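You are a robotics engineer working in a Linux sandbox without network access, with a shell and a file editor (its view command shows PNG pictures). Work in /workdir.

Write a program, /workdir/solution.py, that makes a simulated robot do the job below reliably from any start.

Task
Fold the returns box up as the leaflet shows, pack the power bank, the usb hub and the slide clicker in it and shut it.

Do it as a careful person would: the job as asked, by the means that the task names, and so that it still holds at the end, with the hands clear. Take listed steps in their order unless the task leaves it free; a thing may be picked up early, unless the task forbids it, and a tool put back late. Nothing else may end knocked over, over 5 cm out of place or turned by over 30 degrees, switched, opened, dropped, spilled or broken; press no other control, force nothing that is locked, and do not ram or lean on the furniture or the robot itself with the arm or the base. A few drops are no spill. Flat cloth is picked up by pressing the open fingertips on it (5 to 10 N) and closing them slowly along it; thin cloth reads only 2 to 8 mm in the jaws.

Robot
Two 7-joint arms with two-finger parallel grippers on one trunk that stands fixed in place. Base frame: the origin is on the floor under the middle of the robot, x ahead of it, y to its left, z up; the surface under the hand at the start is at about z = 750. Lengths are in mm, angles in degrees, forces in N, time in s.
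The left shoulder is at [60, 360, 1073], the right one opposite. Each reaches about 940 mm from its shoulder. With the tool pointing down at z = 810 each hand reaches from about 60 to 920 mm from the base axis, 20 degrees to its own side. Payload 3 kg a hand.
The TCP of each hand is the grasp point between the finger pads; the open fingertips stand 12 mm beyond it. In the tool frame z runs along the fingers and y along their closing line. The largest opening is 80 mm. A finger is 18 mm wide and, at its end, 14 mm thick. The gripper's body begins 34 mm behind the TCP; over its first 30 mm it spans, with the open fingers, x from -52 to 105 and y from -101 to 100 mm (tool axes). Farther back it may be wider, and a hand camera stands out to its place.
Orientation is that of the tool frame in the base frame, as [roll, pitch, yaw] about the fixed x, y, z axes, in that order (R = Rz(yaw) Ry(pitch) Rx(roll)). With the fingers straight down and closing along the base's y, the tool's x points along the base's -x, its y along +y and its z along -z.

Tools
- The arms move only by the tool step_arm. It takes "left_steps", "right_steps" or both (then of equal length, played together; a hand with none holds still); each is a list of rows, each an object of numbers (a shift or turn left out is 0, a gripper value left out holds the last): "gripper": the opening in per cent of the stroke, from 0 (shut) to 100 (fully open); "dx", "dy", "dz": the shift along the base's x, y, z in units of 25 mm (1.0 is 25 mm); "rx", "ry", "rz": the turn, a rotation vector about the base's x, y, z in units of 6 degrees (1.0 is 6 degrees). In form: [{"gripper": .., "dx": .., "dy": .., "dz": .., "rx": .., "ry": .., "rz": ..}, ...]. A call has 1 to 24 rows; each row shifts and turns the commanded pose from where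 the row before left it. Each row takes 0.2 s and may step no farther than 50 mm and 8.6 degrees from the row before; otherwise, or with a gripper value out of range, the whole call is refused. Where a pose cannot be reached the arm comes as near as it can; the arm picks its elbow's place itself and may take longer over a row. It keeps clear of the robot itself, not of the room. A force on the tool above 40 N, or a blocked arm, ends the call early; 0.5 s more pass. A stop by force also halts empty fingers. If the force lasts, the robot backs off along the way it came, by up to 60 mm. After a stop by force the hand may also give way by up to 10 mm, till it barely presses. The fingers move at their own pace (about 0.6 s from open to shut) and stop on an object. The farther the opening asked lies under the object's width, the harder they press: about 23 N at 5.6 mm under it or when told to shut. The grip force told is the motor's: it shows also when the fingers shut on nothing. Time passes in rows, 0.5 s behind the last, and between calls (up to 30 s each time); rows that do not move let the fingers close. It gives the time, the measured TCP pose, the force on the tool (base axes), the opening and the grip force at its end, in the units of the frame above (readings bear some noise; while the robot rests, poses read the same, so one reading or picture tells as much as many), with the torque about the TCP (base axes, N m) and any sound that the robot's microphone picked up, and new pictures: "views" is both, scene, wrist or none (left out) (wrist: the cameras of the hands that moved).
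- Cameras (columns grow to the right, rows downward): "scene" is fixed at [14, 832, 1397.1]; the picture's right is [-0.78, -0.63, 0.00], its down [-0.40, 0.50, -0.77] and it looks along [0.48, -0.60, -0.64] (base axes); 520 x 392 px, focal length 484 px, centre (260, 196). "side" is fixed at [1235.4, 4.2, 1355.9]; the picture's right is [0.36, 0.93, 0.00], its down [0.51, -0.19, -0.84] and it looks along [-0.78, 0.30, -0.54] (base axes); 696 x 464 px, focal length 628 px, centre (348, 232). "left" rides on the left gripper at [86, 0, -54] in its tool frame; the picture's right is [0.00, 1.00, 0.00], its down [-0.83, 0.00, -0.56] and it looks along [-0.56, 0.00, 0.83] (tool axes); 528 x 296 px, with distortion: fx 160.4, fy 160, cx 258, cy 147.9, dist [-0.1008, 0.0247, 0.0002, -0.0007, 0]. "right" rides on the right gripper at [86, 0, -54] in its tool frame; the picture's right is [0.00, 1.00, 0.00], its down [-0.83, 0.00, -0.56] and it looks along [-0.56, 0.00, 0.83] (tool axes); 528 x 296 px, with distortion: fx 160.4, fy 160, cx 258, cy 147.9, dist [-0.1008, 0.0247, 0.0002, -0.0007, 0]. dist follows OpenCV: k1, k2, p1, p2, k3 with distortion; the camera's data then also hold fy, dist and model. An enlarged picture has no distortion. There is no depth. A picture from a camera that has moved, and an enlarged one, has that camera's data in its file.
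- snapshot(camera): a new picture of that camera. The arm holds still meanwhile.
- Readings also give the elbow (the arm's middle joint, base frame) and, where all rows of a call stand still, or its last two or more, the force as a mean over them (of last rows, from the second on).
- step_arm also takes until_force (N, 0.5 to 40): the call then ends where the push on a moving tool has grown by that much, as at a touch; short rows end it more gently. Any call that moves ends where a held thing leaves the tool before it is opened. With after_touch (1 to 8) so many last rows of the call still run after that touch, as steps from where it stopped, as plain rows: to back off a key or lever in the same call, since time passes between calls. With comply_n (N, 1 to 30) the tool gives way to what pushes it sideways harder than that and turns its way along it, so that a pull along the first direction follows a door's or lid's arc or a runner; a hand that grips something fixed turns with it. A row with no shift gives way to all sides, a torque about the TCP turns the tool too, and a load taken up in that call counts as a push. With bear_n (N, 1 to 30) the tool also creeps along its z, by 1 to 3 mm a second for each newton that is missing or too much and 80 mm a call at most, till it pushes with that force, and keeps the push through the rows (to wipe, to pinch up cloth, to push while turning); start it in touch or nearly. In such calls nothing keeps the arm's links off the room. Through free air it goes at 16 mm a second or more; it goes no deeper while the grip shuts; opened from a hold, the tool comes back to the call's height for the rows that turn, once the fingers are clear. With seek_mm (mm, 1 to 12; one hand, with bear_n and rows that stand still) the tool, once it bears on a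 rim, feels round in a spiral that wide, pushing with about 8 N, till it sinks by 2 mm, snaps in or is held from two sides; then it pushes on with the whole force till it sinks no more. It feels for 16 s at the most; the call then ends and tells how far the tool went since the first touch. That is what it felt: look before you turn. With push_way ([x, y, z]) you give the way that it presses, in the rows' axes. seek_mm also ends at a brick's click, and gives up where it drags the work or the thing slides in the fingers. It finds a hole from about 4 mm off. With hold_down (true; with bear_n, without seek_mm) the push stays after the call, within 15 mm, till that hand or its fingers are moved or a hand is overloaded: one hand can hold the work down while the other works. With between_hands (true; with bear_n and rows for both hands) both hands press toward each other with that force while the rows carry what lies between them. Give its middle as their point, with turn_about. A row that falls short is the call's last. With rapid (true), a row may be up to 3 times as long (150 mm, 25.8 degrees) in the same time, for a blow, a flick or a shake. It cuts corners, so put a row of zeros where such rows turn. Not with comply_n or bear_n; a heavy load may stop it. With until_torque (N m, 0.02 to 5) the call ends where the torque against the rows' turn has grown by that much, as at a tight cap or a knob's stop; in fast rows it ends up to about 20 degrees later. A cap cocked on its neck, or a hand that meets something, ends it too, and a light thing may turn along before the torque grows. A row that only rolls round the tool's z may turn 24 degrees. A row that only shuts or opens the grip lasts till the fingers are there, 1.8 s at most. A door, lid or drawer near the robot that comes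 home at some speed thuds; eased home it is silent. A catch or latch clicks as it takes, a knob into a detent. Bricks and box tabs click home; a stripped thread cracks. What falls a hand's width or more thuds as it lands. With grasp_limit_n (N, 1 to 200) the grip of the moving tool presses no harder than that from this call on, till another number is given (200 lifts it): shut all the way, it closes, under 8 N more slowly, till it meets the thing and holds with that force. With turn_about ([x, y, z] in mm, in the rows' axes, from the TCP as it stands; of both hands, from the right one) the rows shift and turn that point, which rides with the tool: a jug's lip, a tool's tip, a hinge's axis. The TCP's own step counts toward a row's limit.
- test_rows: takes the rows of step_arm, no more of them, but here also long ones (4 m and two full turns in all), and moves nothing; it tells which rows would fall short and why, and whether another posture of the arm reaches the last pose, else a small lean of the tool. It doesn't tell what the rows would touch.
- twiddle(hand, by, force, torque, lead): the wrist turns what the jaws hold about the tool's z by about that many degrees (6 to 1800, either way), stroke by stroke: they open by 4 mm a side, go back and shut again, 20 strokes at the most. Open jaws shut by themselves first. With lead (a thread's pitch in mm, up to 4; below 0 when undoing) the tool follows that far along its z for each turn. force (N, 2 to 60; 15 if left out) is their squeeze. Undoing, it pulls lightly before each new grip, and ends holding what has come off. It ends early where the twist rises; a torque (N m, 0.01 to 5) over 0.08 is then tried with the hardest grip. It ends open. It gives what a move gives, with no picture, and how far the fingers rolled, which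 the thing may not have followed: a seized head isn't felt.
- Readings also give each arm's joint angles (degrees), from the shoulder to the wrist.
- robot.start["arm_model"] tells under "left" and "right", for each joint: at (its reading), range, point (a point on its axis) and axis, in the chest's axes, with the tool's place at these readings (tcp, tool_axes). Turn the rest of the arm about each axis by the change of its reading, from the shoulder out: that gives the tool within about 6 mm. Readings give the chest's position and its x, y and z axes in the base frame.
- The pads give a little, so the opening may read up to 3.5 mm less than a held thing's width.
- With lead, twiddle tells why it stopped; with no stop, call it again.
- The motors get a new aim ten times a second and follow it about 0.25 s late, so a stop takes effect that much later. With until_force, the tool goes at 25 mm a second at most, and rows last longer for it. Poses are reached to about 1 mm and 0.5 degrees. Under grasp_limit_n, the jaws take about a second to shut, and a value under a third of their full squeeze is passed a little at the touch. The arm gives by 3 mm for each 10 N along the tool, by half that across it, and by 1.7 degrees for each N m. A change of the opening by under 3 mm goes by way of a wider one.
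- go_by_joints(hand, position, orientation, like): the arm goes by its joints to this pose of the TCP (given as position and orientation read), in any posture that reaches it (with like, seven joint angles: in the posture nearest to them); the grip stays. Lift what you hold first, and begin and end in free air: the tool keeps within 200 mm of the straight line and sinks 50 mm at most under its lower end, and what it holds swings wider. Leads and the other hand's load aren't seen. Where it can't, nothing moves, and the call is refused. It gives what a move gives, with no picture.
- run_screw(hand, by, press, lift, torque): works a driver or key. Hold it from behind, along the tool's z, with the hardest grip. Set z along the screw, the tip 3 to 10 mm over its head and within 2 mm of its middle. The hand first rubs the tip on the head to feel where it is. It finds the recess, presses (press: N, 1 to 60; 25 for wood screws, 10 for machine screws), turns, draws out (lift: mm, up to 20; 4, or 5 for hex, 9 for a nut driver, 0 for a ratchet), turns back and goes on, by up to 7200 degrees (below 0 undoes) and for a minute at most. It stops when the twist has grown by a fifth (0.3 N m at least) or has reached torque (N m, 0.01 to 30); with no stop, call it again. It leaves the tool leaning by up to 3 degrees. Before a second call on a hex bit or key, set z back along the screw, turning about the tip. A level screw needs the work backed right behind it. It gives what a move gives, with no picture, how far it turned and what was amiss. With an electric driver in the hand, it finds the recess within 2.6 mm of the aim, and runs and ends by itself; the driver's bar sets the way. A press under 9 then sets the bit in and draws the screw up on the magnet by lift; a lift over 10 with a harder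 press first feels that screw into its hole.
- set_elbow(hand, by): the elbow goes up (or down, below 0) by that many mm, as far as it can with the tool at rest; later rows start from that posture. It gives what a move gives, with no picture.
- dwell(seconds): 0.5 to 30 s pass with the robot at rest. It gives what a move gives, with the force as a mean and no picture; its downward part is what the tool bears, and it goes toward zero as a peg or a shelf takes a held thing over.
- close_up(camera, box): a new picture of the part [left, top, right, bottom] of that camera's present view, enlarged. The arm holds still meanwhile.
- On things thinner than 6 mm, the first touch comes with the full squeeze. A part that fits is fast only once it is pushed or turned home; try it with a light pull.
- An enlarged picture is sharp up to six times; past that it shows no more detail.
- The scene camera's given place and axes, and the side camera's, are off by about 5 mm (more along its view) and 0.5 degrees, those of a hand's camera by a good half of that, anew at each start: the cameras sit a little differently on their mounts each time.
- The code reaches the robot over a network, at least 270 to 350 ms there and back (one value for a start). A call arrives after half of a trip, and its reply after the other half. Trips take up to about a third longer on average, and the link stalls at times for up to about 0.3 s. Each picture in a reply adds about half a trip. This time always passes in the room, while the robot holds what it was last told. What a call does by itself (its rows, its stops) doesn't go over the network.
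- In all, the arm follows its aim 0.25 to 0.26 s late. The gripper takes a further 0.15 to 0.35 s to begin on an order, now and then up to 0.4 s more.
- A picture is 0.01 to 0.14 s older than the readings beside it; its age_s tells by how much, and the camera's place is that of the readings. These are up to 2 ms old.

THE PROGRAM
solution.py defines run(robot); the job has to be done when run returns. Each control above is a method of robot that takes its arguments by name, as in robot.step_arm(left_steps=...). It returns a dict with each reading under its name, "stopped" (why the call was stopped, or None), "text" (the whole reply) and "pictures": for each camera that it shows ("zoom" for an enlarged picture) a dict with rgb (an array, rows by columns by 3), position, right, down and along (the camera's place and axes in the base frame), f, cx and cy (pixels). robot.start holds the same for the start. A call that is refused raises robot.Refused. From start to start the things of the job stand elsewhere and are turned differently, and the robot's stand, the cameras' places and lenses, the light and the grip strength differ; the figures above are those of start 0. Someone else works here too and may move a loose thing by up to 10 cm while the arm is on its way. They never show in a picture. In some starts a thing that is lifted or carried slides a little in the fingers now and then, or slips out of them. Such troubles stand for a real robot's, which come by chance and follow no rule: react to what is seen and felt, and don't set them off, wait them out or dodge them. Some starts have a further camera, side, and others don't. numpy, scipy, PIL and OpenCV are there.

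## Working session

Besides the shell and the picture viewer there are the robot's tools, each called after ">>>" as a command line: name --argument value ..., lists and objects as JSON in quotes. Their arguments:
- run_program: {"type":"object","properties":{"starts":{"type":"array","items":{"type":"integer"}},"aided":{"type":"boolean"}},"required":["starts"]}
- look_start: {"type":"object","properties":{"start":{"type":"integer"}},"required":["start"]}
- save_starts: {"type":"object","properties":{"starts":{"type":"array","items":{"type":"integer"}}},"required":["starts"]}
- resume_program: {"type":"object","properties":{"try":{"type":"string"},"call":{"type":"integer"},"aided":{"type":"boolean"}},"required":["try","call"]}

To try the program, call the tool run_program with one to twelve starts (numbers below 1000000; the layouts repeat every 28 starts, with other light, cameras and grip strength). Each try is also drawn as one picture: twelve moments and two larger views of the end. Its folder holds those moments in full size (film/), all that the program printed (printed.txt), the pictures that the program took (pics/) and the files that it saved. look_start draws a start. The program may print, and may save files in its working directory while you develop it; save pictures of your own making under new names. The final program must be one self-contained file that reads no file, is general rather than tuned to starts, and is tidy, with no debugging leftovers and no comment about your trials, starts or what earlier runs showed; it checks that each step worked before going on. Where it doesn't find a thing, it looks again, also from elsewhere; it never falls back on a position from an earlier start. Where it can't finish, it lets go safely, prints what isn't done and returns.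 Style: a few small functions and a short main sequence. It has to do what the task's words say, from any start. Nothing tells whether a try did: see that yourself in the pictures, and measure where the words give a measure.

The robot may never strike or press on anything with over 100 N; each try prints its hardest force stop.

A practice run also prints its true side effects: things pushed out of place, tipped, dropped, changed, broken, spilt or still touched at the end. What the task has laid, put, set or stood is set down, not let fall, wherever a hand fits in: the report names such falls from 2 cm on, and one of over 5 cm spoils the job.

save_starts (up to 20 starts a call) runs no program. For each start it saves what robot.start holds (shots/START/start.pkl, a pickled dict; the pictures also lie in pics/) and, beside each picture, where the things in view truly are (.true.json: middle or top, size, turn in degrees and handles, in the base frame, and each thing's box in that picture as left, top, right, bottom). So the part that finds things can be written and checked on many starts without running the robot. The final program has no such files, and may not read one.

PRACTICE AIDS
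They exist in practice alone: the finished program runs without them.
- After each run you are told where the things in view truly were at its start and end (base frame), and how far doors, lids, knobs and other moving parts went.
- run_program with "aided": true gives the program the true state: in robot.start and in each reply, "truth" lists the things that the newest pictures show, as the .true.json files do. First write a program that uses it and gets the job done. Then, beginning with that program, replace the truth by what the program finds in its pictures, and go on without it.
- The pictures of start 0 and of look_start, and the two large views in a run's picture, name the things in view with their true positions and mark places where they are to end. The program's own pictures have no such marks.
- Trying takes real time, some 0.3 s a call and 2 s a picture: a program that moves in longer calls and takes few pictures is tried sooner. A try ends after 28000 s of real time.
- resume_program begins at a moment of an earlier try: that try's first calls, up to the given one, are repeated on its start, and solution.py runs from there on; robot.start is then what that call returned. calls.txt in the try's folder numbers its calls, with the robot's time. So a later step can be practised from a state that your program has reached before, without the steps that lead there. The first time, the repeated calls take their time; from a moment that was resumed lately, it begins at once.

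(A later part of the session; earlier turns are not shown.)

>>> run_program --starts '[7,9,17,0,12]' --aided true

```text
start 7: the program ran to its end; ended at 1085 s after 403 calls; force stops 0; side effects: none; picture: runs/063_start7/film.png
truly, at the start (base frame, mm): returns box middle [705.0, 333.0, 751.0], turned -4.0 degrees; power bank middle [700.0, 49.0, 760.0], turned 137.0 degrees; returns box inside top [705.0, 335.0, 753.0], turned -4.0 degrees; usb hub middle [683.0, -108.0, 759.0], turned 33.0 degrees; slide clicker middle [798.0, -98.0, 760.0], turned 151.0 degrees; returns box left back ear middle [586.0, 444.0, 751.0], turned to 0.0 degrees (shut 90.0, open 0.0); returns box left side middle [578.0, 343.0, 751.0], turned to 0.0 degrees (shut 90.0, open 0.0); returns box left lid wing middle [604.0, 544.0, 751.0], turned to 0.0 degrees (shut 90.0, open 0.0); returns box back wall middle [713.0, 435.0, 751.0], turned to -0.0 degrees (shut 90.0, open 0.0); returns box left front ear middle [570.0, 241.0, 751.0], turned to -0.0 degrees (shut 90.0, open 0.0); returns box lid middle [720.0, 532.0, 751.0], turned to 0.0 degrees (shut 90.0, open 0.0); returns box front wall middle [697.0, 231.0, 751.0], turned to -0.0 degrees (shut 90.0, open 0.0); returns box lid flap middle [727.0, 624.0, 751.0], turned to 0.0 degrees (shut 90.0, open 0.0); returns box wall top middle [695.0, 202.0, 751.0], turned to -0.0 degrees (shut 90.0, open 0.0); returns box inner wall middle [692.0, 174.0, 751.0], turned to -0.0 degrees (shut 90.0, open 0.0); returns box right back ear middle [839.0, 425.0, 751.0], turned to 0.0 degrees (shut 90.0, open 0.0)
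truly, at the end (base frame, mm): returns box middle [562.0, 26.0, 752.0], turned 8.0 degrees; power bank middle [623.0, -330.0, 760.0], turned -179.0 degrees; returns box inside top [562.0, 27.0, 753.0], turned 8.0 degrees; usb hub middle [534.0, -329.0, 759.0], turned 90.0 degrees; slide clicker middle [712.0, -328.0, 760.0], turned -180.0 degrees
truly, parts that move: returns box left back ear turns from 90 (shut) to 0 (open) degrees: 0 at the start, -48.5 to 151.2 on the way, 88.7 at the end; returns box left side turns from 90 (shut) to 0 (open) degrees: 0 at the start, 0 to 151.7 on the way, 89.8 at the end; returns box left lid wing turns from 90 (shut) to 0 (open) degrees: 0 at the start, 0 to 101.7 on the way, 59.4 at the end; returns box back wall turns from 90 (shut) to 0 (open) degrees: -0 at the start, -1.1 to 8 on the way, -0 at the end; returns box left front ear turns from 90 (shut) to 0 (open) degrees: -0 at the start, -48.6 to 150.9 on the way, 89.6 at the end; returns box lid turns from 90 (shut) to 0 (open) degrees: 0 at the start, -0.2 to 2.8 on the way, 0 at the end; returns box front wall turns from 90 (shut) to 0 (open) degrees: -0 at the start, -0.9 to 90.9 on the way, 89.5 at the end; returns box lid flap turns from 90 (shut) to 0 (open) degrees: 0 at the start, 0 to 0.6 on the way, 0.6 at the end
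3 -0.5] [86.6 71.6 69.7] [ -0.  -12.9] 0
roll_front 285 786 [558.5  23.6] 7.4 err [1.5 0.6] fw:51/52 wt:51/56 iw:64/55 clk 0 [0, -28, -16, 16] [19, -32, -10, 22]
   291 tip [-79.4  21.7] gap 80.0 0.1 F [ 0.4 -0.8] [52.  56.2 54.6] [-0.6 -0.6] 0
   293 tip [-77.8  21.6] gap 80.0 0.0 F [0.  0.9] [52.  56.1 54.6] [-0.6 -0.6] 0
   296 tip [-58.9  45.8] gap 38.1 0.7 F [-1.8 -0.1] [86.  56.1 54.6] [0.9 3.3] 0
   299 tip [-65.8  23.7] gap 39.3 0.7 F [0.2 0.9] [87.9 78.1 75.2] [0.8 2.3] 0
   301 tip [-74.6  28. ] gap 19.3 11.7 F [6.1 0.4] [ 89.4  71.4 102.1] [1.5 0.2] 0
   303 tip [-75.9  28.8] gap 14.7 23.9 F [2.4 1.4] [ 90.5  69.2 110.8] [1.5 0.2] 0
   305 tip [-76.   28.5] gap 15.0 11.6 F [4.3 1.2] [ 90.4  70.9 109.2] [1.5 0.2] 0
   307 tip [-76.3  24.2] gap 15.4 10.4 F [-1.7 13.6] [ 90.5  79.5 100.9] [1.5 0.2] 2
   309 tip [-76.2  24.2] gap 19.4 0.2 F [-0.5 -0.5] [89.5 79.2 99.9] [1.5 0.2] 2
   311 tip [-67.5  24. ] gap 37.5 0.1 F [0.  0.1] [89.5 79.2 99.9] [1.5 0.2] 2
   313 tip [-67.5  24.2] gap 70.2 0.1 F [ 0.6 -0.4] [89.5 79.2 99.9] [1.5 0.2] 2
   315 tip [-67.8  70.8] gap 70.2 0.0 F [ 0.1 -0.1] [89.5 79.2 99.9] [1.5 0.2] 2
roll_front 320 850 [559.8  24.1] 7.7 err [0.8 0.1] fw:89/90 wt:80/79 iw:100/100 clk 2 [-1, -28, -15, 16] [20, -32, -11, 22]
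seat_tabs 329 867 [560.6  24.2] 7.8 err [0.6 0.2] fw:89/90 wt:86/83 iw:94/96 clk 2 [-1, -28, -15, 15] [19, -32, -10, 23]
fold_far_wing 346 916 [560.3  25.5] 7.8 err [1.3 0.5] fw:58/57 clk 2 [0, -28, -15, 15] [20, -32, -11, 23]
fold_near_wing 363 966 [563.4  25.8] 8.1 err [ 1.4 -0.2] nw:59/59 clk 2 [-1, -28, -15, 15] [19, -32, -10, 23]
raise_flap: left hand out of reach, approached as far as the arm can: row 2 (row 2: joint 2, 7 at its end (1 is at the shoulder); short by 39.0 mm and 1.0 degrees)
raise_flap 375 1001 [563.4  25.8] 8.1 err [ 1.4 -0.2] flap:1/1 clk 2 [27, -34, -38, 1] [19, -32, -10, 23]
raise_flap: left hand out of reach, approached as far as the arm can: row 3 (row 3: joint 2, 7 at its end (1 is at the shoulder); short by 28.0 mm and 1.0 degrees)
raise_flap 387 1037 [563.5  25.6] 8.1 err [ 1.5 -0.4] flap:1/1 clk 2 [26, -34, -37, 1] [20, -32, -11, 22]
raise_flap: left hand out of reach, approached as far as the arm can: row 1 (row 1: joint 7 at its end (1 is at the shoulder); short by 3.0 mm and 1.0 degrees)
raise_flap 399 1073 [563.3  25.9] 8.1 err [ 1.3 -0.1] flap:1/1 clk 2 [27, -36, -38, 0] [20, -32, -12, 22]
fold_up: raise flap did not work
Not done: the box is not folded up, not packed, not shut.

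start 9: the program ran to its end; ended at 1001 s after 366 calls; force stops 0; side effects: none; picture: runs/063_start9/film.png
truly, at the start (base frame, mm): returns box middle [448.0, 176.0, 751.0], turned 24.0 degrees; power bank middle [367.0, -133.0, 760.0], turned 86.0 degrees; returns box inside top [447.0, 177.0, 753.0], turned 24.0 degrees; usb hub middle [468.0, -219.0, 759.0], turned -77.0 degrees; slide clicker middle [584.0, -98.0, 760.0], turned -168.0 degrees; returns box right side middle [564.0, 228.0, 751.0], turned to 0.0 degrees (shut 90.0, open 0.0); returns box right back ear middle [521.0, 321.0, 751.0], turned to 0.0 degrees (shut 90.0, open 0.0); returns box back wall middle [406.0, 269.0, 751.0], turned to -0.0 degrees (shut 90.0, open 0.0); returns box right front ear middle [606.0, 135.0, 751.0], turned to -0.0 degrees (shut 90.0, open 0.0); returns box front wall middle [490.0, 83.0, 751.0], turned to -0.0 degrees (shut 90.0, open 0.0); returns box right lid wing middle [470.0, 408.0, 751.0], turned to 0.0 degrees (shut 90.0, open 0.0); returns box inner wall middle [514.0, 31.0, 751.0], turned to -0.0 degrees (shut 90.0, open 0.0); returns box wall top middle [502.0, 56.0, 751.0], turned to -0.0 degrees (shut 90.0, open 0.0); returns box lid middle [365.0, 357.0, 751.0], turned to -0.0 degrees (shut 90.0, open 0.0); returns box left side middle [332.0, 123.0, 751.0], turned to 0.0 degrees (shut 90.0, open 0.0); returns box left front ear middle [375.0, 30.0, 751.0], turned to -0.0 degrees (shut 90.0, open 0.0)
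truly, at the end (base frame, mm): returns box middle [399.0, -65.0, 751.0], turned 2.0 degrees; power bank middle [381.0, -332.0, 760.0], turned 179.0 degrees; returns box inside top [399.0, -63.0, 753.0], turned 2.0 degrees; usb hub middle [466.0, -331.0, 759.0], turned -90.0 degrees; slide clicker middle [562.0, -333.0, 760.0], turned -180.0 degrees; returns box wall top middle [402.0, -138.0, 803.0], turned to 87.4 degrees (shut 90.0, open 0.0); returns box front wall middle [402.0, -142.0, 777.0], turned to 89.4 degrees (shut 90.0, open 0.0); returns box inner wall middle [402.0, -135.0, 778.0], turned to 91.8 degrees (shut 90.0, open 0.0)
truly, parts that move: returns box right side turns from 90 (shut) to 0 (open) degrees: 0 at the start, 0 to 152.7 on the way, 89.9 at the end; returns box right back ear turns from 90 (shut) to 0 (open) degrees: 0 at the start, -51.9 to 150.8 on the way, 89.3 at the end; returns box back wall turns from 90 (shut) to 0 (open) degrees: -0 at the start, -2 to 8.6 on the way, -0 at the end; returns box right front ear turns from 90 (shut) to 0 (open) degrees: -0 at the start, -52 to 151.2 on the way, 89.6 at the end; returns box front wall turns from 90 (shut) to 0 (open) degrees: -0 at the start, -2 to 90.5 on the way, 89.4 at the end; returns box right lid wing turns from 90 (shut) to 0 (open) degrees: 0 at the start, -0.1 to 100.4 on the way, 58.6 at the end; returns box inner wall turns from 90 (shut) to 0 (open) degrees: -0 at the start, -0 to 109 on the way, 91.8 at the end; returns box wall top turns from 90 (shut) to 0 (open) degrees: -0 at the start, -0.1 to 97.8 on the way, 87.4 at the end
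front 215 629 [391.7 -24.1] 1.8 err [-0.3  1.9] fw:39/38 clk 0 [-4, -28, -15, 18] [17, -33, -7, 18]
   222 tip [-216.8   40.7] gap 60.1 0.0 F [0.1 0.1] [38.4  1.4  1.4] [ 0.2 -1.9] 0
   224 tip [-216.9   40.7] gap 60.1 0.1 F [0.6 0. ] [38.4  1.4  1.4] [ 0.2 -1.9] 0
   227 tip [-66.2  47.1] gap 59.7 0.0 F [-0.6  2.6] [90.5 91.   9.3] [ 0.2 -1.9] 0
   229 tip [-66.1  27.6] gap 40.7 3.7 F [3.6 1.8] [90.4 97.8 44.8] [ 0.2 -1.9] 0
   231 tip [-74.7  32.2] gap 21.4 19.5 F [9.2 2.7] [90.4 79.7 85.6] [ 0.2 -2.9] 0
   233 tip [-78.3  32.2] gap 14.1 42.0 F [-1.7  6.9] [ 90.5  71.2 108.9] [ 0.2 -2.9] 0
   235 tip [-78.4  31.5] gap 15.2 12.2 F [-1.   3.9] [ 90.5  76.5 103.8] [ 0.2 -2.9] 0
   237 tip [-78.5  25.6] gap 15.5 8.4 F [-2.7 10.3] [ 90.5  79.7 100.6] [ 0.2 -2.9] 2
   239 tip [-78.5  25.5] gap 19.2 0.1 F [-0.3 -0.2] [89.5 79.6 99.4] [ 0.2 -2.9] 2
   241 tip [-70.2  27.8] gap 37.5 0.0 F [0.7 0. ] [89.5 79.6 99.4] [ 0.2 -2.9] 2
   243 tip [-70.2  27.9] gap 70.0 0.0 F [ 0.4 -0.4] [89.5 79.6 99.4] [ 0.2 -2.9] 2
   245 tip [-72.2  73.9] gap 70.0 0.1 F [-0.3  0.4] [89.5 79.6 99.4] [ 0.2 -2.9] 2
roll_front 250 693 [391.2 -24.7] 1.9 err [-0.8  1.3] fw:90/90 wt:80/80 iw:100/99 clk 2 [-4, -28, -15, 18] [15, -32, -7, 20]
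seat_tabs 259 710 [391.6 -25.5] 1.8 err [-0.4  1.5] fw:89/89 wt:86/87 iw:94/92 clk 2 [-3, -29, -14, 15] [20, -33, -11, 19]
fold_far_wing 277 760 [391.5 -25.1] 2.0 err [-0.5  1.9] fw:59/59 clk 2 [-4, -28, -14, 16] [20, -33, -11, 19]
fold_near_wing 293 809 [392.1 -25.3] 2.1 err [-0.9  1.7] nw:58/59 clk 2 [-3, -30, -14, 15] [37, -36, -24, 11]
raise_flap 308 855 [394.3 -25.2] 2.1 err [-0.7  1.8] flap:26/26 clk 2 [-1, -29, -16, 14] [22, -33, -12, 18]
fold_flap: left hand out of reach, approached as far as the arm can: row 6 (row 6: the arm would meet the other arm; short by 3.0 mm and 0.0 degrees)
fold_flap 327 903 [395.1 -25.6] 2.2 err [0.1 1.4] flap:26/26 clk 2 [-11, -28, -8, 18] [21, -33, -11, 19]
fold_flap: stopped in row 24 (left hand): the arm was blocked (hand on something outside); the commanded pose is now the measured one
fold_flap 345 947 [397.7 -49.9] 2.2 err [-0.3  2.1] flap:46/53 clk 2 [-6, -28, -12, 16] [18, -32, -9, 20]
fold_flap: stopped in row 9 (left hand): the arm was blocked (hand on something outside); the commanded pose is now the measured one
fold_flap 362 990 [398.9 -63.4] 2.3 err [-0.1  1.6] flap:76/79 clk 2 [-7, -28, -11, 18] [16, -33, -7, 19]
fold_up: fold flap did not work
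Not done: the box is not folded up, not packed, not shut.

start 17: the program ran to its end; ended at 1350 s after 490 calls; force stops 0; side effects: none; picture: runs/063_start17/film.png
truly, at the start (base frame, mm): returns box middle [621.0, 165.0, 751.0], turned 25.0 degrees; power bank middle [887.0, -57.0, 760.0], turned -21.0 degrees; returns box inside top [620.0, 167.0, 753.0], turned 25.0 degrees; usb hub middle [468.0, -227.0, 759.0], turned -97.0 degrees; slide clicker middle [618.0, -130.0, 760.0], turned -143.0 degrees; returns box left lid wing middle [431.0, 301.0, 751.0], turned to 0.0 degrees (shut 90.0, open 0.0); returns box left back ear middle [463.0, 205.0, 751.0], turned to 0.0 degrees (shut 90.0, open 0.0); returns box lid middle [538.0, 346.0, 751.0], turned to -0.0 degrees (shut 90.0, open 0.0); returns box back wall middle [578.0, 258.0, 751.0], turned to -0.0 degrees (shut 90.0, open 0.0); returns box lid flap middle [499.0, 430.0, 751.0], turned to -0.0 degrees (shut 90.0, open 0.0); returns box left side middle [506.0, 112.0, 751.0], turned to 0.0 degrees (shut 90.0, open 0.0); returns box right lid wing middle [642.0, 398.0, 751.0], turned to 0.0 degrees (shut 90.0, open 0.0); returns box right back ear middle [694.0, 311.0, 751.0], turned to 0.0 degrees (shut 90.0, open 0.0); returns box inner wall middle [688.0, 20.0, 751.0], turned to -0.0 degrees (shut 90.0, open 0.0); returns box right side middle [737.0, 218.0, 751.0], turned to 0.0 degrees (shut 90.0, open 0.0); returns box left front ear middle [549.0, 19.0, 751.0], turned to -0.0 degrees (shut 90.0, open 0.0)
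truly, at the end (base frame, mm): returns box middle [536.0, 3.0, 751.0], turned -90.0 degrees; power bank middle [538.0, 69.0, 763.0], turned -90.0 degrees; returns box inside top [537.0, 3.0, 753.0], turned -90.0 degrees; usb hub middle [538.0, 8.0, 762.0], turned 180.0 degrees; slide clicker middle [540.0, -50.0, 763.0], turned 90.0 degrees; returns box right lid wing middle [539.0, -95.0, 783.0], turned to 87.8 degrees (shut 90.0, open 0.0); returns box right side middle [535.0, -99.0, 777.0], turned to 89.3 degrees (shut 90.0, open 0.0); returns box right front ear middle [462.0, -69.0, 777.0], turned to 89.6 degrees (shut 90.0, open 0.0); returns box wall top middle [462.0, 3.0, 803.0], turned to 86.4 degrees (shut 90.0, open 0.0); returns box lid middle [542.0, 3.0, 802.0], turned to 92.0 degrees (shut 90.0, open 0.0); returns box right back ear middle [609.0, -71.0, 777.0], turned to 89.8 degrees (shut 90.0, open 0.0); returns box lid flap middle [475.0, 3.0, 781.0], turned to 101.4 degrees (shut 90.0, open 0.0); returns box inner wall middle [466.0, 3.0, 778.0], turned to 92.8 degrees (shut 90.0, open 0.0); returns box front wall middle [459.0, 3.0, 777.0], turned to 89.4 degrees (shut 90.0, open 0.0)
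truly, parts that move: returns box left lid wing turns from 90 (shut) to 0 (open) degrees: 0 at the start, 0 to 99.8 on the way, 87.9 at the end; returns box left back ear turns from 90 (shut) to 0 (open) degrees: 0 at the start, -44.4 to 151.3 on the way, 90 at the end; returns box lid turns from 90 (shut) to 0 (open) degrees: -0 at the start, -4.1 to 92 on the way, 92 at the end; returns box back wall turns from 90 (shut) to 0 (open) degrees: -0 at the start, -2 to 45.5 on the way, 42.8 at the end; returns box lid flap turns from 90 (shut) to 0 (open) degrees: -0 at the start, -0 to 168.9 on the way, 101.4 at the end; returns box left side turns from 90 (shut) to 0 (open) degrees: 0 at the start, 0 to 150.6 on the way, 89.6 at the end; returns box right lid wing turns from 90 (shut) to 0 (open) degrees: 0 at the start, -0.1 to 102.6 on the way, 87.8 at the end; returns box right back ear turns from 90 (shut) to 0 (open) degrees: 0 at the start, -40.5 to 150.9 on the way, 89.8 at the end
76.5 81.4] [1.6 5.2] 0
   273 tip [-73.4  28.3] gap 19.8 7.7 F [12.  -1.9] [ 89.3  71.9 101.1] [0.5 1.2] 0
   275 tip [-74.5  28.7] gap 14.1 24.9 F [7.7 1.4] [ 90.4  69.6 110.5] [0.5 1.2] 0
   277 tip [-74.8  28. ] gap 14.9 10.8 F [6.6 0.2] [ 89.9  73.2 107. ] [0.5 1.2] 0
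   279 tip [-75.1  24.2] gap 15.2 11.0 F [ 1.2 13.5] [ 90.5  79.5 100.9] [0.5 1.2] 2
   281 tip [-75.1  24.3] gap 19.2 0.0 F [-0.3  0.8] [89.5 79.4 99.7] [0.5 1.2] 2
   283 tip [-68.9  24.6] gap 37.1 0.0 F [-0.4 -0.2] [89.5 79.4 99.7] [0.5 1.2] 2
   285 tip [-69.1  24.7] gap 70.2 0.1 F [-0.3 -0.8] [89.5 79.4 99.7] [0.5 1.2] 2
   287 tip [-68.9  69.3] gap 70.2 0.1 F [ 0.3 -0.9] [89.5 79.4 99.7] [0.5 1.2] 2
roll_front 292 807 [537.8  34. ] 1.1 err [0.8 1. ] fw:90/90 wt:80/79 iw:100/100 clk 2 [-1, -28, -14, 16] [20, -32, -11, 22]
seat_tabs 301 824 [537.8  34.2] 1.1 err [0.8 1.2] fw:89/89 wt:85/87 iw:96/92 clk 2 [-1, -28, -14, 15] [20, -33, -12, 23]
fold_far_wing 318 875 [537.9  35.2] 1.1 err [0.9 0.2] fw:62/60 clk 2 [-1, -28, -14, 14] [19, -33, -11, 24]
fold_near_wing 334 924 [540.2  36.1] 1.0 err [0.2 1.1] nw:57/58 clk 2 [-1, -28, -14, 14] [20, -32, -12, 23]
raise_flap 349 968 [542.3  36.2] 1.3 err [0.3 1.2] flap:23/23 clk 2 [-4, -27, -12, 16] [20, -32, -12, 23]
fold_flap 369 1041 [542.8  36.5] 1.4 err [0.8 0.5] flap:100/102 clk 2 [-5, -28, -11, 16] [20, -33, -12, 23]
raise_lid 388 1095 [543.5  36.5] 1.6 err [0.5 0.5] bw:19/-0 lid:4/-0 clk 2 [14, -31, -28, 10] [21, -33, -13, 24]
crease_lid 405 1155 [543.8  37.1] 1.5 err [0.8 1.1] bw:43/22 lid:16/12 clk 2 [3, -29, -20, 18] [22, -33, -14, 25]
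 hover power bank 408 0.84 [ 0.9 -4.1] [ 0.9 -1.1]
carry 421 1187 [542.9  37.4] 1.5 err [0.9 1.4]  clk 2 [4, -29, -21, 20] [20, -33, -12, 23]
 hover usb hub 424 0.75 [ 0.6 -3.3] [ 0.6 -0.3]
carry 438 1221 [542.9  37.3] 1.5 err [0.9 1.3]  clk 2 [4, -29, -22, 20] [21, -33, -13, 23]
 hover slide clicker 441 0.84 [ 1.4 -4.2] [ 0.4 -1.2]
carry 454 1252 [545.2  37.7] 1.7 err [1.2 1.7]  clk 2 [5, -29, -22, 20] [21, -32, -13, 24]
packed 456 420.0 {'power': [476.0, 36.0, 90.0], 'usb h': [540.0, 40.0, 90.0], 'slide': [596.0, 44.0, 90.0]} 3
slide_tray 468 1284 [533.1   3.3] -89.7 err [2.1 0.3]  clk 2 [6, -29, -24, 24] [13, -30, -5, 22]
tuck_lid 480 1316 [532.1   3.3] -90.1 err [0.1 0.3] bw:88/43 lid:72/72 nw:88/88 fw:88/87 clk 2 [3, -29, -22, 25] [13, -31, -5, 22]
press_lid 490 1348 [536.1   3.5] -90.2 err [0.1 0.5] bw:88/43 lid:98/92 clk 2 [4, -29, -22, 21] [13, -30, -3, 19]
The box is folded up, packed and shut.

start 0: the program ran to its end; ended at 1535 s after 594 calls; force stops 3, the hardest at 40 N; side effects: none; picture: runs/063_start0/film.png
truly, at the start (base frame, mm): returns box middle [491.0, 329.0, 751.0], turned -21.0 degrees; power bank middle [508.0, 2.0, 760.0], turned -39.0 degrees; returns box inside top [491.0, 331.0, 753.0], turned -21.0 degrees; usb hub middle [661.0, 117.0, 759.0], turned 81.0 degrees; slide clicker middle [629.0, 3.0, 760.0], turned -115.0 degrees; returns box left side middle [372.0, 376.0, 751.0], turned to 0.0 degrees (shut 90.0, open 0.0); returns box left back ear middle [410.0, 471.0, 751.0], turned to 0.0 degrees (shut 90.0, open 0.0); returns box back wall middle [528.0, 425.0, 751.0], turned to -0.0 degrees (shut 90.0, open 0.0); returns box left front ear middle [335.0, 281.0, 751.0], turned to -0.0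 degrees (shut 90.0, open 0.0); returns box left lid wing middle [456.0, 560.0, 751.0], turned to 0.0 degrees (shut 90.0, open 0.0); returns box lid middle [564.0, 515.0, 751.0], turned to 0.0 degrees (shut 90.0, open 0.0); returns box front wall middle [453.0, 234.0, 751.0], turned to -0.0 degrees (shut 90.0, open 0.0); returns box right front ear middle [571.0, 188.0, 751.0], turned to -0.0 degrees (shut 90.0, open 0.0); returns box wall top middle [443.0, 207.0, 751.0], turned to -0.0 degrees (shut 90.0, open 0.0); returns box inner wall middle [432.0, 181.0, 751.0], turned to -0.0 degrees (shut 90.0, open 0.0); returns box right side middle [609.0, 283.0, 751.0], turned to 0.0 degrees (shut 90.0, open 0.0)
truly, at the end (base frame, mm): returns box middle [429.0, -2.0, 751.0], turned -89.0 degrees; power bank middle [434.0, 46.0, 763.0], turned -90.0 degrees; returns box inside top [430.0, -2.0, 753.0], turned -89.0 degrees; usb hub middle [434.0, -11.0, 762.0], turned 1.0 degrees; slide clicker middle [433.0, -53.0, 763.0], turned -89.0 degrees; returns box right lid wing middle [431.0, -100.0, 783.0], turned to 87.8 degrees (shut 90.0, open 0.0); returns box right side middle [430.0, -104.0, 777.0], turned to 89.2 degrees (shut 90.0, open 0.0); returns box right back ear middle [503.0, -75.0, 777.0], turned to 90.0 degrees (shut 90.0, open 0.0); returns box right front ear middle [356.0, -76.0, 777.0], turned to 89.6 degrees (shut 90.0, open 0.0); returns box lid middle [433.0, -2.0, 803.0], turned to 89.3 degrees (shut 90.0, open 0.0); returns box wall top middle [355.0, -3.0, 803.0], turned to 87.1 degrees (shut 90.0, open 0.0); returns box lid flap middle [366.0, -3.0, 782.0], turned to 100.7 degrees (shut 90.0, open 0.0); returns box back wall middle [505.0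, -1.0, 777.0], turned to 90.5 degrees (shut 90.0, open 0.0); returns box inner wall middle [359.0, -3.0, 778.0], turned to 92.1 degrees (shut 90.0, open 0.0); returns box front wall middle [352.0, -3.0, 777.0], turned to 89.4 degrees (shut 90.0, open 0.0)
truly, parts that move: returns box left side turns from 90 (shut) to 0 (open) degrees: 0 at the start, 0 to 149.7 on the way, 89.4 at the end; returns box left back ear turns from 90 (shut) to 0 (open) degrees: 0 at the start, -40.8 to 151 on the way, 89.3 at the end; returns box back wall turns from 90 (shut) to 0 (open) degrees: -0 at the start, -3.4 to 90.5 on the way, 90.5 at the end; returns box left front ear turns from 90 (shut) to 0 (open) degrees: -0 at the start, -40.9 to 152.2 on the way, 89.6 at the end; returns box left lid wing turns from 90 (shut) to 0 (open) degrees: 0 at the start, 0 to 98.3 on the way, 87.8 at the end; returns box lid turns from 90 (shut) to 0 (open) degrees: 0 at the start, -4.1 to 89.3 on the way, 89.3 at the end; returns box front wall turns from 90 (shut) to 0 (open) degrees: -0 at the start, -0.8 to 90.9 on the way, 89.4 at the end; returns box right front ear turns from 90 (shut) to 0 (open) degrees: -0 at the start, -33.5 to 150.7 on the way, 89.6 at the end
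105.2] [ 1.3 -2.3] 0
   355 tip [-77.5  21.8] gap 14.4 10.0 F [ 0.4 11.9] [ 90.5  79.9 100.5] [ 1.3 -2.3] 2
   357 tip [-77.4  21.4] gap 18.1 0.1 F [-0.1  0. ] [89.5 79.8 99.3] [ 1.3 -2.3] 2
   359 tip [-69.8  22.1] gap 36.9 0.0 F [-0.5 -0.1] [89.5 79.8 99.2] [ 1.3 -1.3] 2
   361 tip [-69.9  22.2] gap 69.8 0.1 F [-0.  -0.1] [89.5 79.8 99.2] [ 1.3 -1.3] 2
   363 tip [-70.2  65.9] gap 69.8 0.1 F [-0.1 -0.5] [89.5 79.8 99.2] [ 1.3 -1.3] 2
roll_front 368 912 [441.9  19.6] -0.9 err [-0.1 -0.4] fw:88/90 wt:80/80 iw:100/99 clk 2 [-1, -29, -16, 15] [21, -32, -13, 21]
seat_tabs 377 929 [442.8  20.3] -0.8 err [-0.2 -0.7] fw:88/89 wt:85/87 iw:96/92 clk 2 [-2, -29, -13, 14] [20, -33, -12, 22]
fold_far_wing 395 978 [440.5  20.8] -0.9 err [-0.5 -1.2] fw:60/59 clk 2 [-4, -29, -13, 14] [20, -32, -11, 22]
fold_near_wing 412 1028 [443.4  20.7] -0.5 err [-0.6 -0.3] nw:58/57 clk 2 [-3, -29, -13, 14] [21, -33, -12, 21]
raise_flap 427 1077 [443.7  18.1] -0.3 err [-0.3  0.1] flap:3/1 clk 2 [-2, -29, -14, 14] [21, -33, -12, 21]
raise_flap 442 1127 [442.2  13.1] -0.5 err [-0.8 -0.9] flap:2/1 clk 2 [-2, -29, -14, 14] [21, -33, -12, 21]
raise_flap 457 1177 [441.2  15.6] -0.4 err [-0.8 -0.4] flap:20/20 clk 2 [-2, -30, -14, 14] [22, -33, -13, 21]
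fold_flap 476 1246 [441.5  14.8] -0.5 err [-0.5 -1.2] flap:99/101 clk 2 [-5, -28, -11, 15] [19, -32, -11, 22]
raise_lid 494 1297 [442.9  15.9] -0.2 err [-0.1 -1.1] bw:17/-0 lid:4/-0 clk 2 [27, -37, -38, 2] [21, -33, -12, 22]
crease_lid 511 1356 [442.9  16.2] -0.2 err [-0.1 -0.8] bw:47/20 lid:11/14 clk 2 [0, -28, -18, 18] [22, -34, -14, 24]
 hover power bank 514 0.82 [-1.2  4. ] [-1.2 -2. ]
carry 527 1385 [443.   16.3] -0.1 err [ 0.  -0.7]  clk 2 [1, -28, -20, 20] [22, -33, -14, 21]
 hover usb hub 530 0.7 [-0.8  4.9] [-0.8 -1.1]
carry 543 1413 [443.1  17.4] -0.1 err [0.1 0.4]  clk 2 [2, -28, -20, 20] [21, -33, -12, 22]
 hover slide clicker 546 0.85 [-0.6  3.1] [-0.6 -1.9]
carry 559 1442 [442.9  17.1] -0.1 err [-0.1  0.1]  clk 2 [2, -28, -21, 19] [22, -34, -13, 21]
packed 561 316.0 {'power': [392.0, 24.0, 90.0], 'usb h': [452.0, 20.0, 90.0], 'slide': [492.0, 20.0, 90.0]} 3
slide_tray 572 1471 [428.   -0.8] -89.9 err [ 2.  -0.8]  clk 2 [3, -28, -23, 23] [18, -31, -8, 19]
tuck_lid 584 1502 [427.6  -3.3] -89.7 err [ 1.6 -1.3] bw:87/44 lid:74/75 nw:88/88 fw:88/87 clk 2 [2, -28, -21, 24] [17, -32, -8, 19]
press_lid 594 1534 [428.2  -3.1] -89.3 err [-0.8 -1.1] lid:97/89 clk 2 [3, -28, -22, 20] [17, -32, -7, 16]
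The box is folded up, packed and shut.

start 12: the program ran to its end; ended at 1250 s after 451 calls; force stops 0; side effects: none; picture: runs/063_start12/film.png
truly, at the start (base frame, mm): returns box middle [679.0, 92.0, 751.0], turned -25.0 degrees; power bank middle [453.0, -178.0, 760.0], turned 38.0 degrees; returns box inside top [680.0, 93.0, 753.0], turned -25.0 degrees; usb hub middle [559.0, -164.0, 759.0], turned 69.0 degrees; slide clicker middle [711.0, -215.0, 760.0], turned 144.0 degrees; returns box left side middle [564.0, 145.0, 751.0], turned to 0.0 degrees (shut 90.0, open 0.0); returns box left front ear middle [521.0, 52.0, 751.0], turned to -0.0 degrees (shut 90.0, open 0.0); returns box left back ear middle [606.0, 237.0, 751.0], turned to 0.0 degrees (shut 90.0, open 0.0); returns box front wall middle [636.0, -1.0, 751.0], turned to -0.0 degrees (shut 90.0, open 0.0); returns box back wall middle [722.0, 185.0, 751.0], turned to -0.0 degrees (shut 90.0, open 0.0); returns box wall top middle [624.0, -27.0, 751.0], turned to -0.0 degrees (shut 90.0, open 0.0); returns box left lid wing middle [658.0, 324.0, 751.0], turned to 0.0 degrees (shut 90.0, open 0.0); returns box inner wall middle [613.0, -53.0, 751.0], turned to -0.0 degrees (shut 90.0, open 0.0); returns box lid middle [762.0, 273.0, 751.0], turned to 0.0 degrees (shut 90.0, open 0.0); returns box right side middle [795.0, 39.0, 751.0], turned to 0.0 degrees (shut 90.0, open 0.0); returns box right front ear middle [752.0, -54.0, 751.0], turned to -0.0 degrees (shut 90.0, open 0.0)
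truly, at the end (base frame, mm): returns box middle [483.0, 1.0, 751.0], turned -90.0 degrees; power bank middle [484.0, 69.0, 763.0], turned -90.0 degrees; returns box inside top [485.0, 1.0, 753.0], turned -90.0 degrees; usb hub middle [486.0, 7.0, 762.0], turned 0.0 degrees; slide clicker middle [486.0, -50.0, 763.0], turned 90.0 degrees; returns box right lid wing middle [486.0, -97.0, 783.0], turned to 87.8 degrees (shut 90.0, open 0.0); returns box right side middle [483.0, -101.0, 777.0], turned to 89.3 degrees (shut 90.0, open 0.0); returns box right front ear middle [409.0, -72.0, 777.0], turned to 89.6 degrees (shut 90.0, open 0.0); returns box right back ear middle [556.0, -73.0, 777.0], turned to 89.5 degrees (shut 90.0, open 0.0); returns box lid middle [490.0, 1.0, 802.0], turned to 91.9 degrees (shut 90.0, open 0.0); returns box wall top middle [410.0, 1.0, 803.0], turned to 86.2 degrees (shut 90.0, open 0.0); returns box lid flap middle [422.0, 1.0, 781.0], turned to 99.3 degrees (shut 90.0, open 0.0); returns box inner wall middle [413.0, 1.0, 778.0], turned to 93.0 degrees (shut 90.0, open 0.0); returns box front wall middle [406.0, 1.0, 777.0], turned to 89.4 degrees (shut 90.0, open 0.0)
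truly, parts that move: returns box left side turns from 90 (shut) to 0 (open) degrees: 0 at the start, 0 to 151.3 on the way, 89.7 at the end; returns box left front ear turns from 90 (shut) to 0 (open) degrees: -0 at the start, -47 to 151.5 on the way, 89.6 at the end; returns box left back ear turns from 90 (shut) to 0 (open) degrees: 0 at the start, -47 to 151 on the way, 89.4 at the end; returns box front wall turns from 90 (shut) to 0 (open) degrees: -0 at the start, -1 to 90.5 on the way, 89.4 at the end; returns box back wall turns from 90 (shut) to 0 (open) degrees: -0 at the start, -1.9 to 45.4 on the way, 42.9 at the end; returns box wall top turns from 90 (shut) to 0 (open) degrees: -0 at the start, -0.2 to 97.8 on the way, 86.2 at the end; returns box left lid wing turns from 90 (shut) to 0 (open) degrees: 0 at the start, 0 to 93.9 on the way, 87.9 at the end; returns box inner wall turns from 90 (shut) to 0 (open) degrees: -0 at the start, -0 to 110.5 on the way, 93 at the end
 [-74.1  27.5] gap 22.6 17.0 F [7.1 3. ] [88.9 77.2 91.7] [ 0.1 -1.6] 0
   236 tip [-77.3  27.2] gap 14.6 26.8 F [2.6 2.2] [ 90.5  69.6 110.5] [ 0.1 -1.6] 0
   238 tip [-77.4  26.8] gap 15.3 11.3 F [ 2.6 -0.3] [ 90.4  72.8 107.4] [ 0.1 -1.6] 0
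   240 tip [-77.7  23.6] gap 15.5 11.7 F [-1.6 15.6] [ 90.5  79.9 100.5] [ 1.1 -1.6] 2
   242 tip [-77.6  23.1] gap 18.9 0.1 F [ 0.2 -0.8] [89.5 79.9 99.2] [ 1.1 -1.6] 2
   244 tip [-69.   22.8] gap 36.6 0.1 F [ 0.3 -0.3] [89.5 79.9 99.2] [ 1.1 -1.6] 2
   246 tip [-69.1  22.9] gap 70.0 0.1 F [-0.1  0. ] [89.5 79.9 99.2] [ 1.1 -1.6] 2
   248 tip [-68.7  67.5] gap 70.0 0.0 F [-0.5  0.6] [89.5 79.9 99.2] [ 1.1 -1.6] 2
roll_front 253 711 [494.9  14.5] 1.7 err [-0.1  0.5] fw:90/90 wt:80/80 iw:100/99 clk 2 [-2, -28, -15, 18] [20, -32, -10, 20]
seat_tabs 262 729 [495.2  14.8] 1.7 err [-0.8  0.8] fw:89/89 wt:83/87 iw:98/92 clk 2 [-2, -28, -14, 15] [22, -33, -12, 20]
fold_far_wing 279 778 [495.   15.3] 1.8 err [-1.   1.3] fw:61/61 clk 2 [-2, -28, -14, 15] [21, -32, -12, 21]
fold_near_wing 296 828 [497.8  16. ] 2.0 err [-0.2  1. ] nw:54/54 clk 2 [-3, -28, -13, 15] [21, -33, -12, 21]
raise_flap 311 876 [497.6  16.4] 2.2 err [-0.4  1.4] flap:21/22 clk 2 [-2, -29, -14, 15] [21, -33, -12, 21]
fold_flap 330 946 [497.8  16.4] 2.1 err [-0.2  0.4] flap:99/100 clk 2 [0, -29, -15, 14] [20, -33, -11, 22]
raise_lid 349 1002 [497.3  15.5] 2.3 err [-0.7  0.5] bw:19/-0 lid:4/-0 clk 2 [17, -32, -30, 9] [22, -33, -13, 22]
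crease_lid 366 1061 [497.4  15.3] 2.4 err [-0.6  0.3] bw:46/22 lid:13/13 clk 2 [-1, -28, -17, 20] [23, -33, -15, 23]
 hover power bank 369 0.78 [-0.4 -0.3] [-0.4 -0.3]
carry 382 1092 [495.9  15.8] 2.4 err [-0.1  1.8]  clk 2 [0, -28, -19, 22] [21, -33, -13, 22]
 hover usb hub 385 0.8 [-0.6 -0.4] [-0.6 -0.4]
carry 399 1124 [495.9  15.8] 2.4 err [-0.1  1.8]  clk 2 [0, -28, -19, 21] [22, -32, -13, 22]
 hover slide clicker 402 0.8 [ 0.7 -1.3] [-0.3 -0.3]
carry 415 1154 [497.4  16. ] 2.6 err [-0.6  2. ]  clk 2 [1, -28, -20, 21] [22, -32, -14, 21]
packed 417 368.0 {'power': [428.0, 12.0, 90.0], 'usb h': [492.0, 20.0, 90.0], 'slide': [548.0, 20.0, 90.0]} 3
slide_tray 429 1186 [479.9   1.1] -89.5 err [1.9 0.1]  clk 2 [4, -28, -23, 24] [15, -31, -6, 20]
tuck_lid 441 1217 [479.2   0.6] -89.3 err [0.2 0.6] bw:87/43 lid:73/74 nw:88/88 fw:88/88 clk 2 [4, -29, -23, 24] [15, -31, -6, 21]
press_lid 451 1249 [482.4   1.1] -89.7 err [-0.6  0.1] bw:87/43 lid:97/92 clk 2 [-2, -28, -18, 22] [15, -31, -5, 18]
The box is folded up, packed and shut.
```

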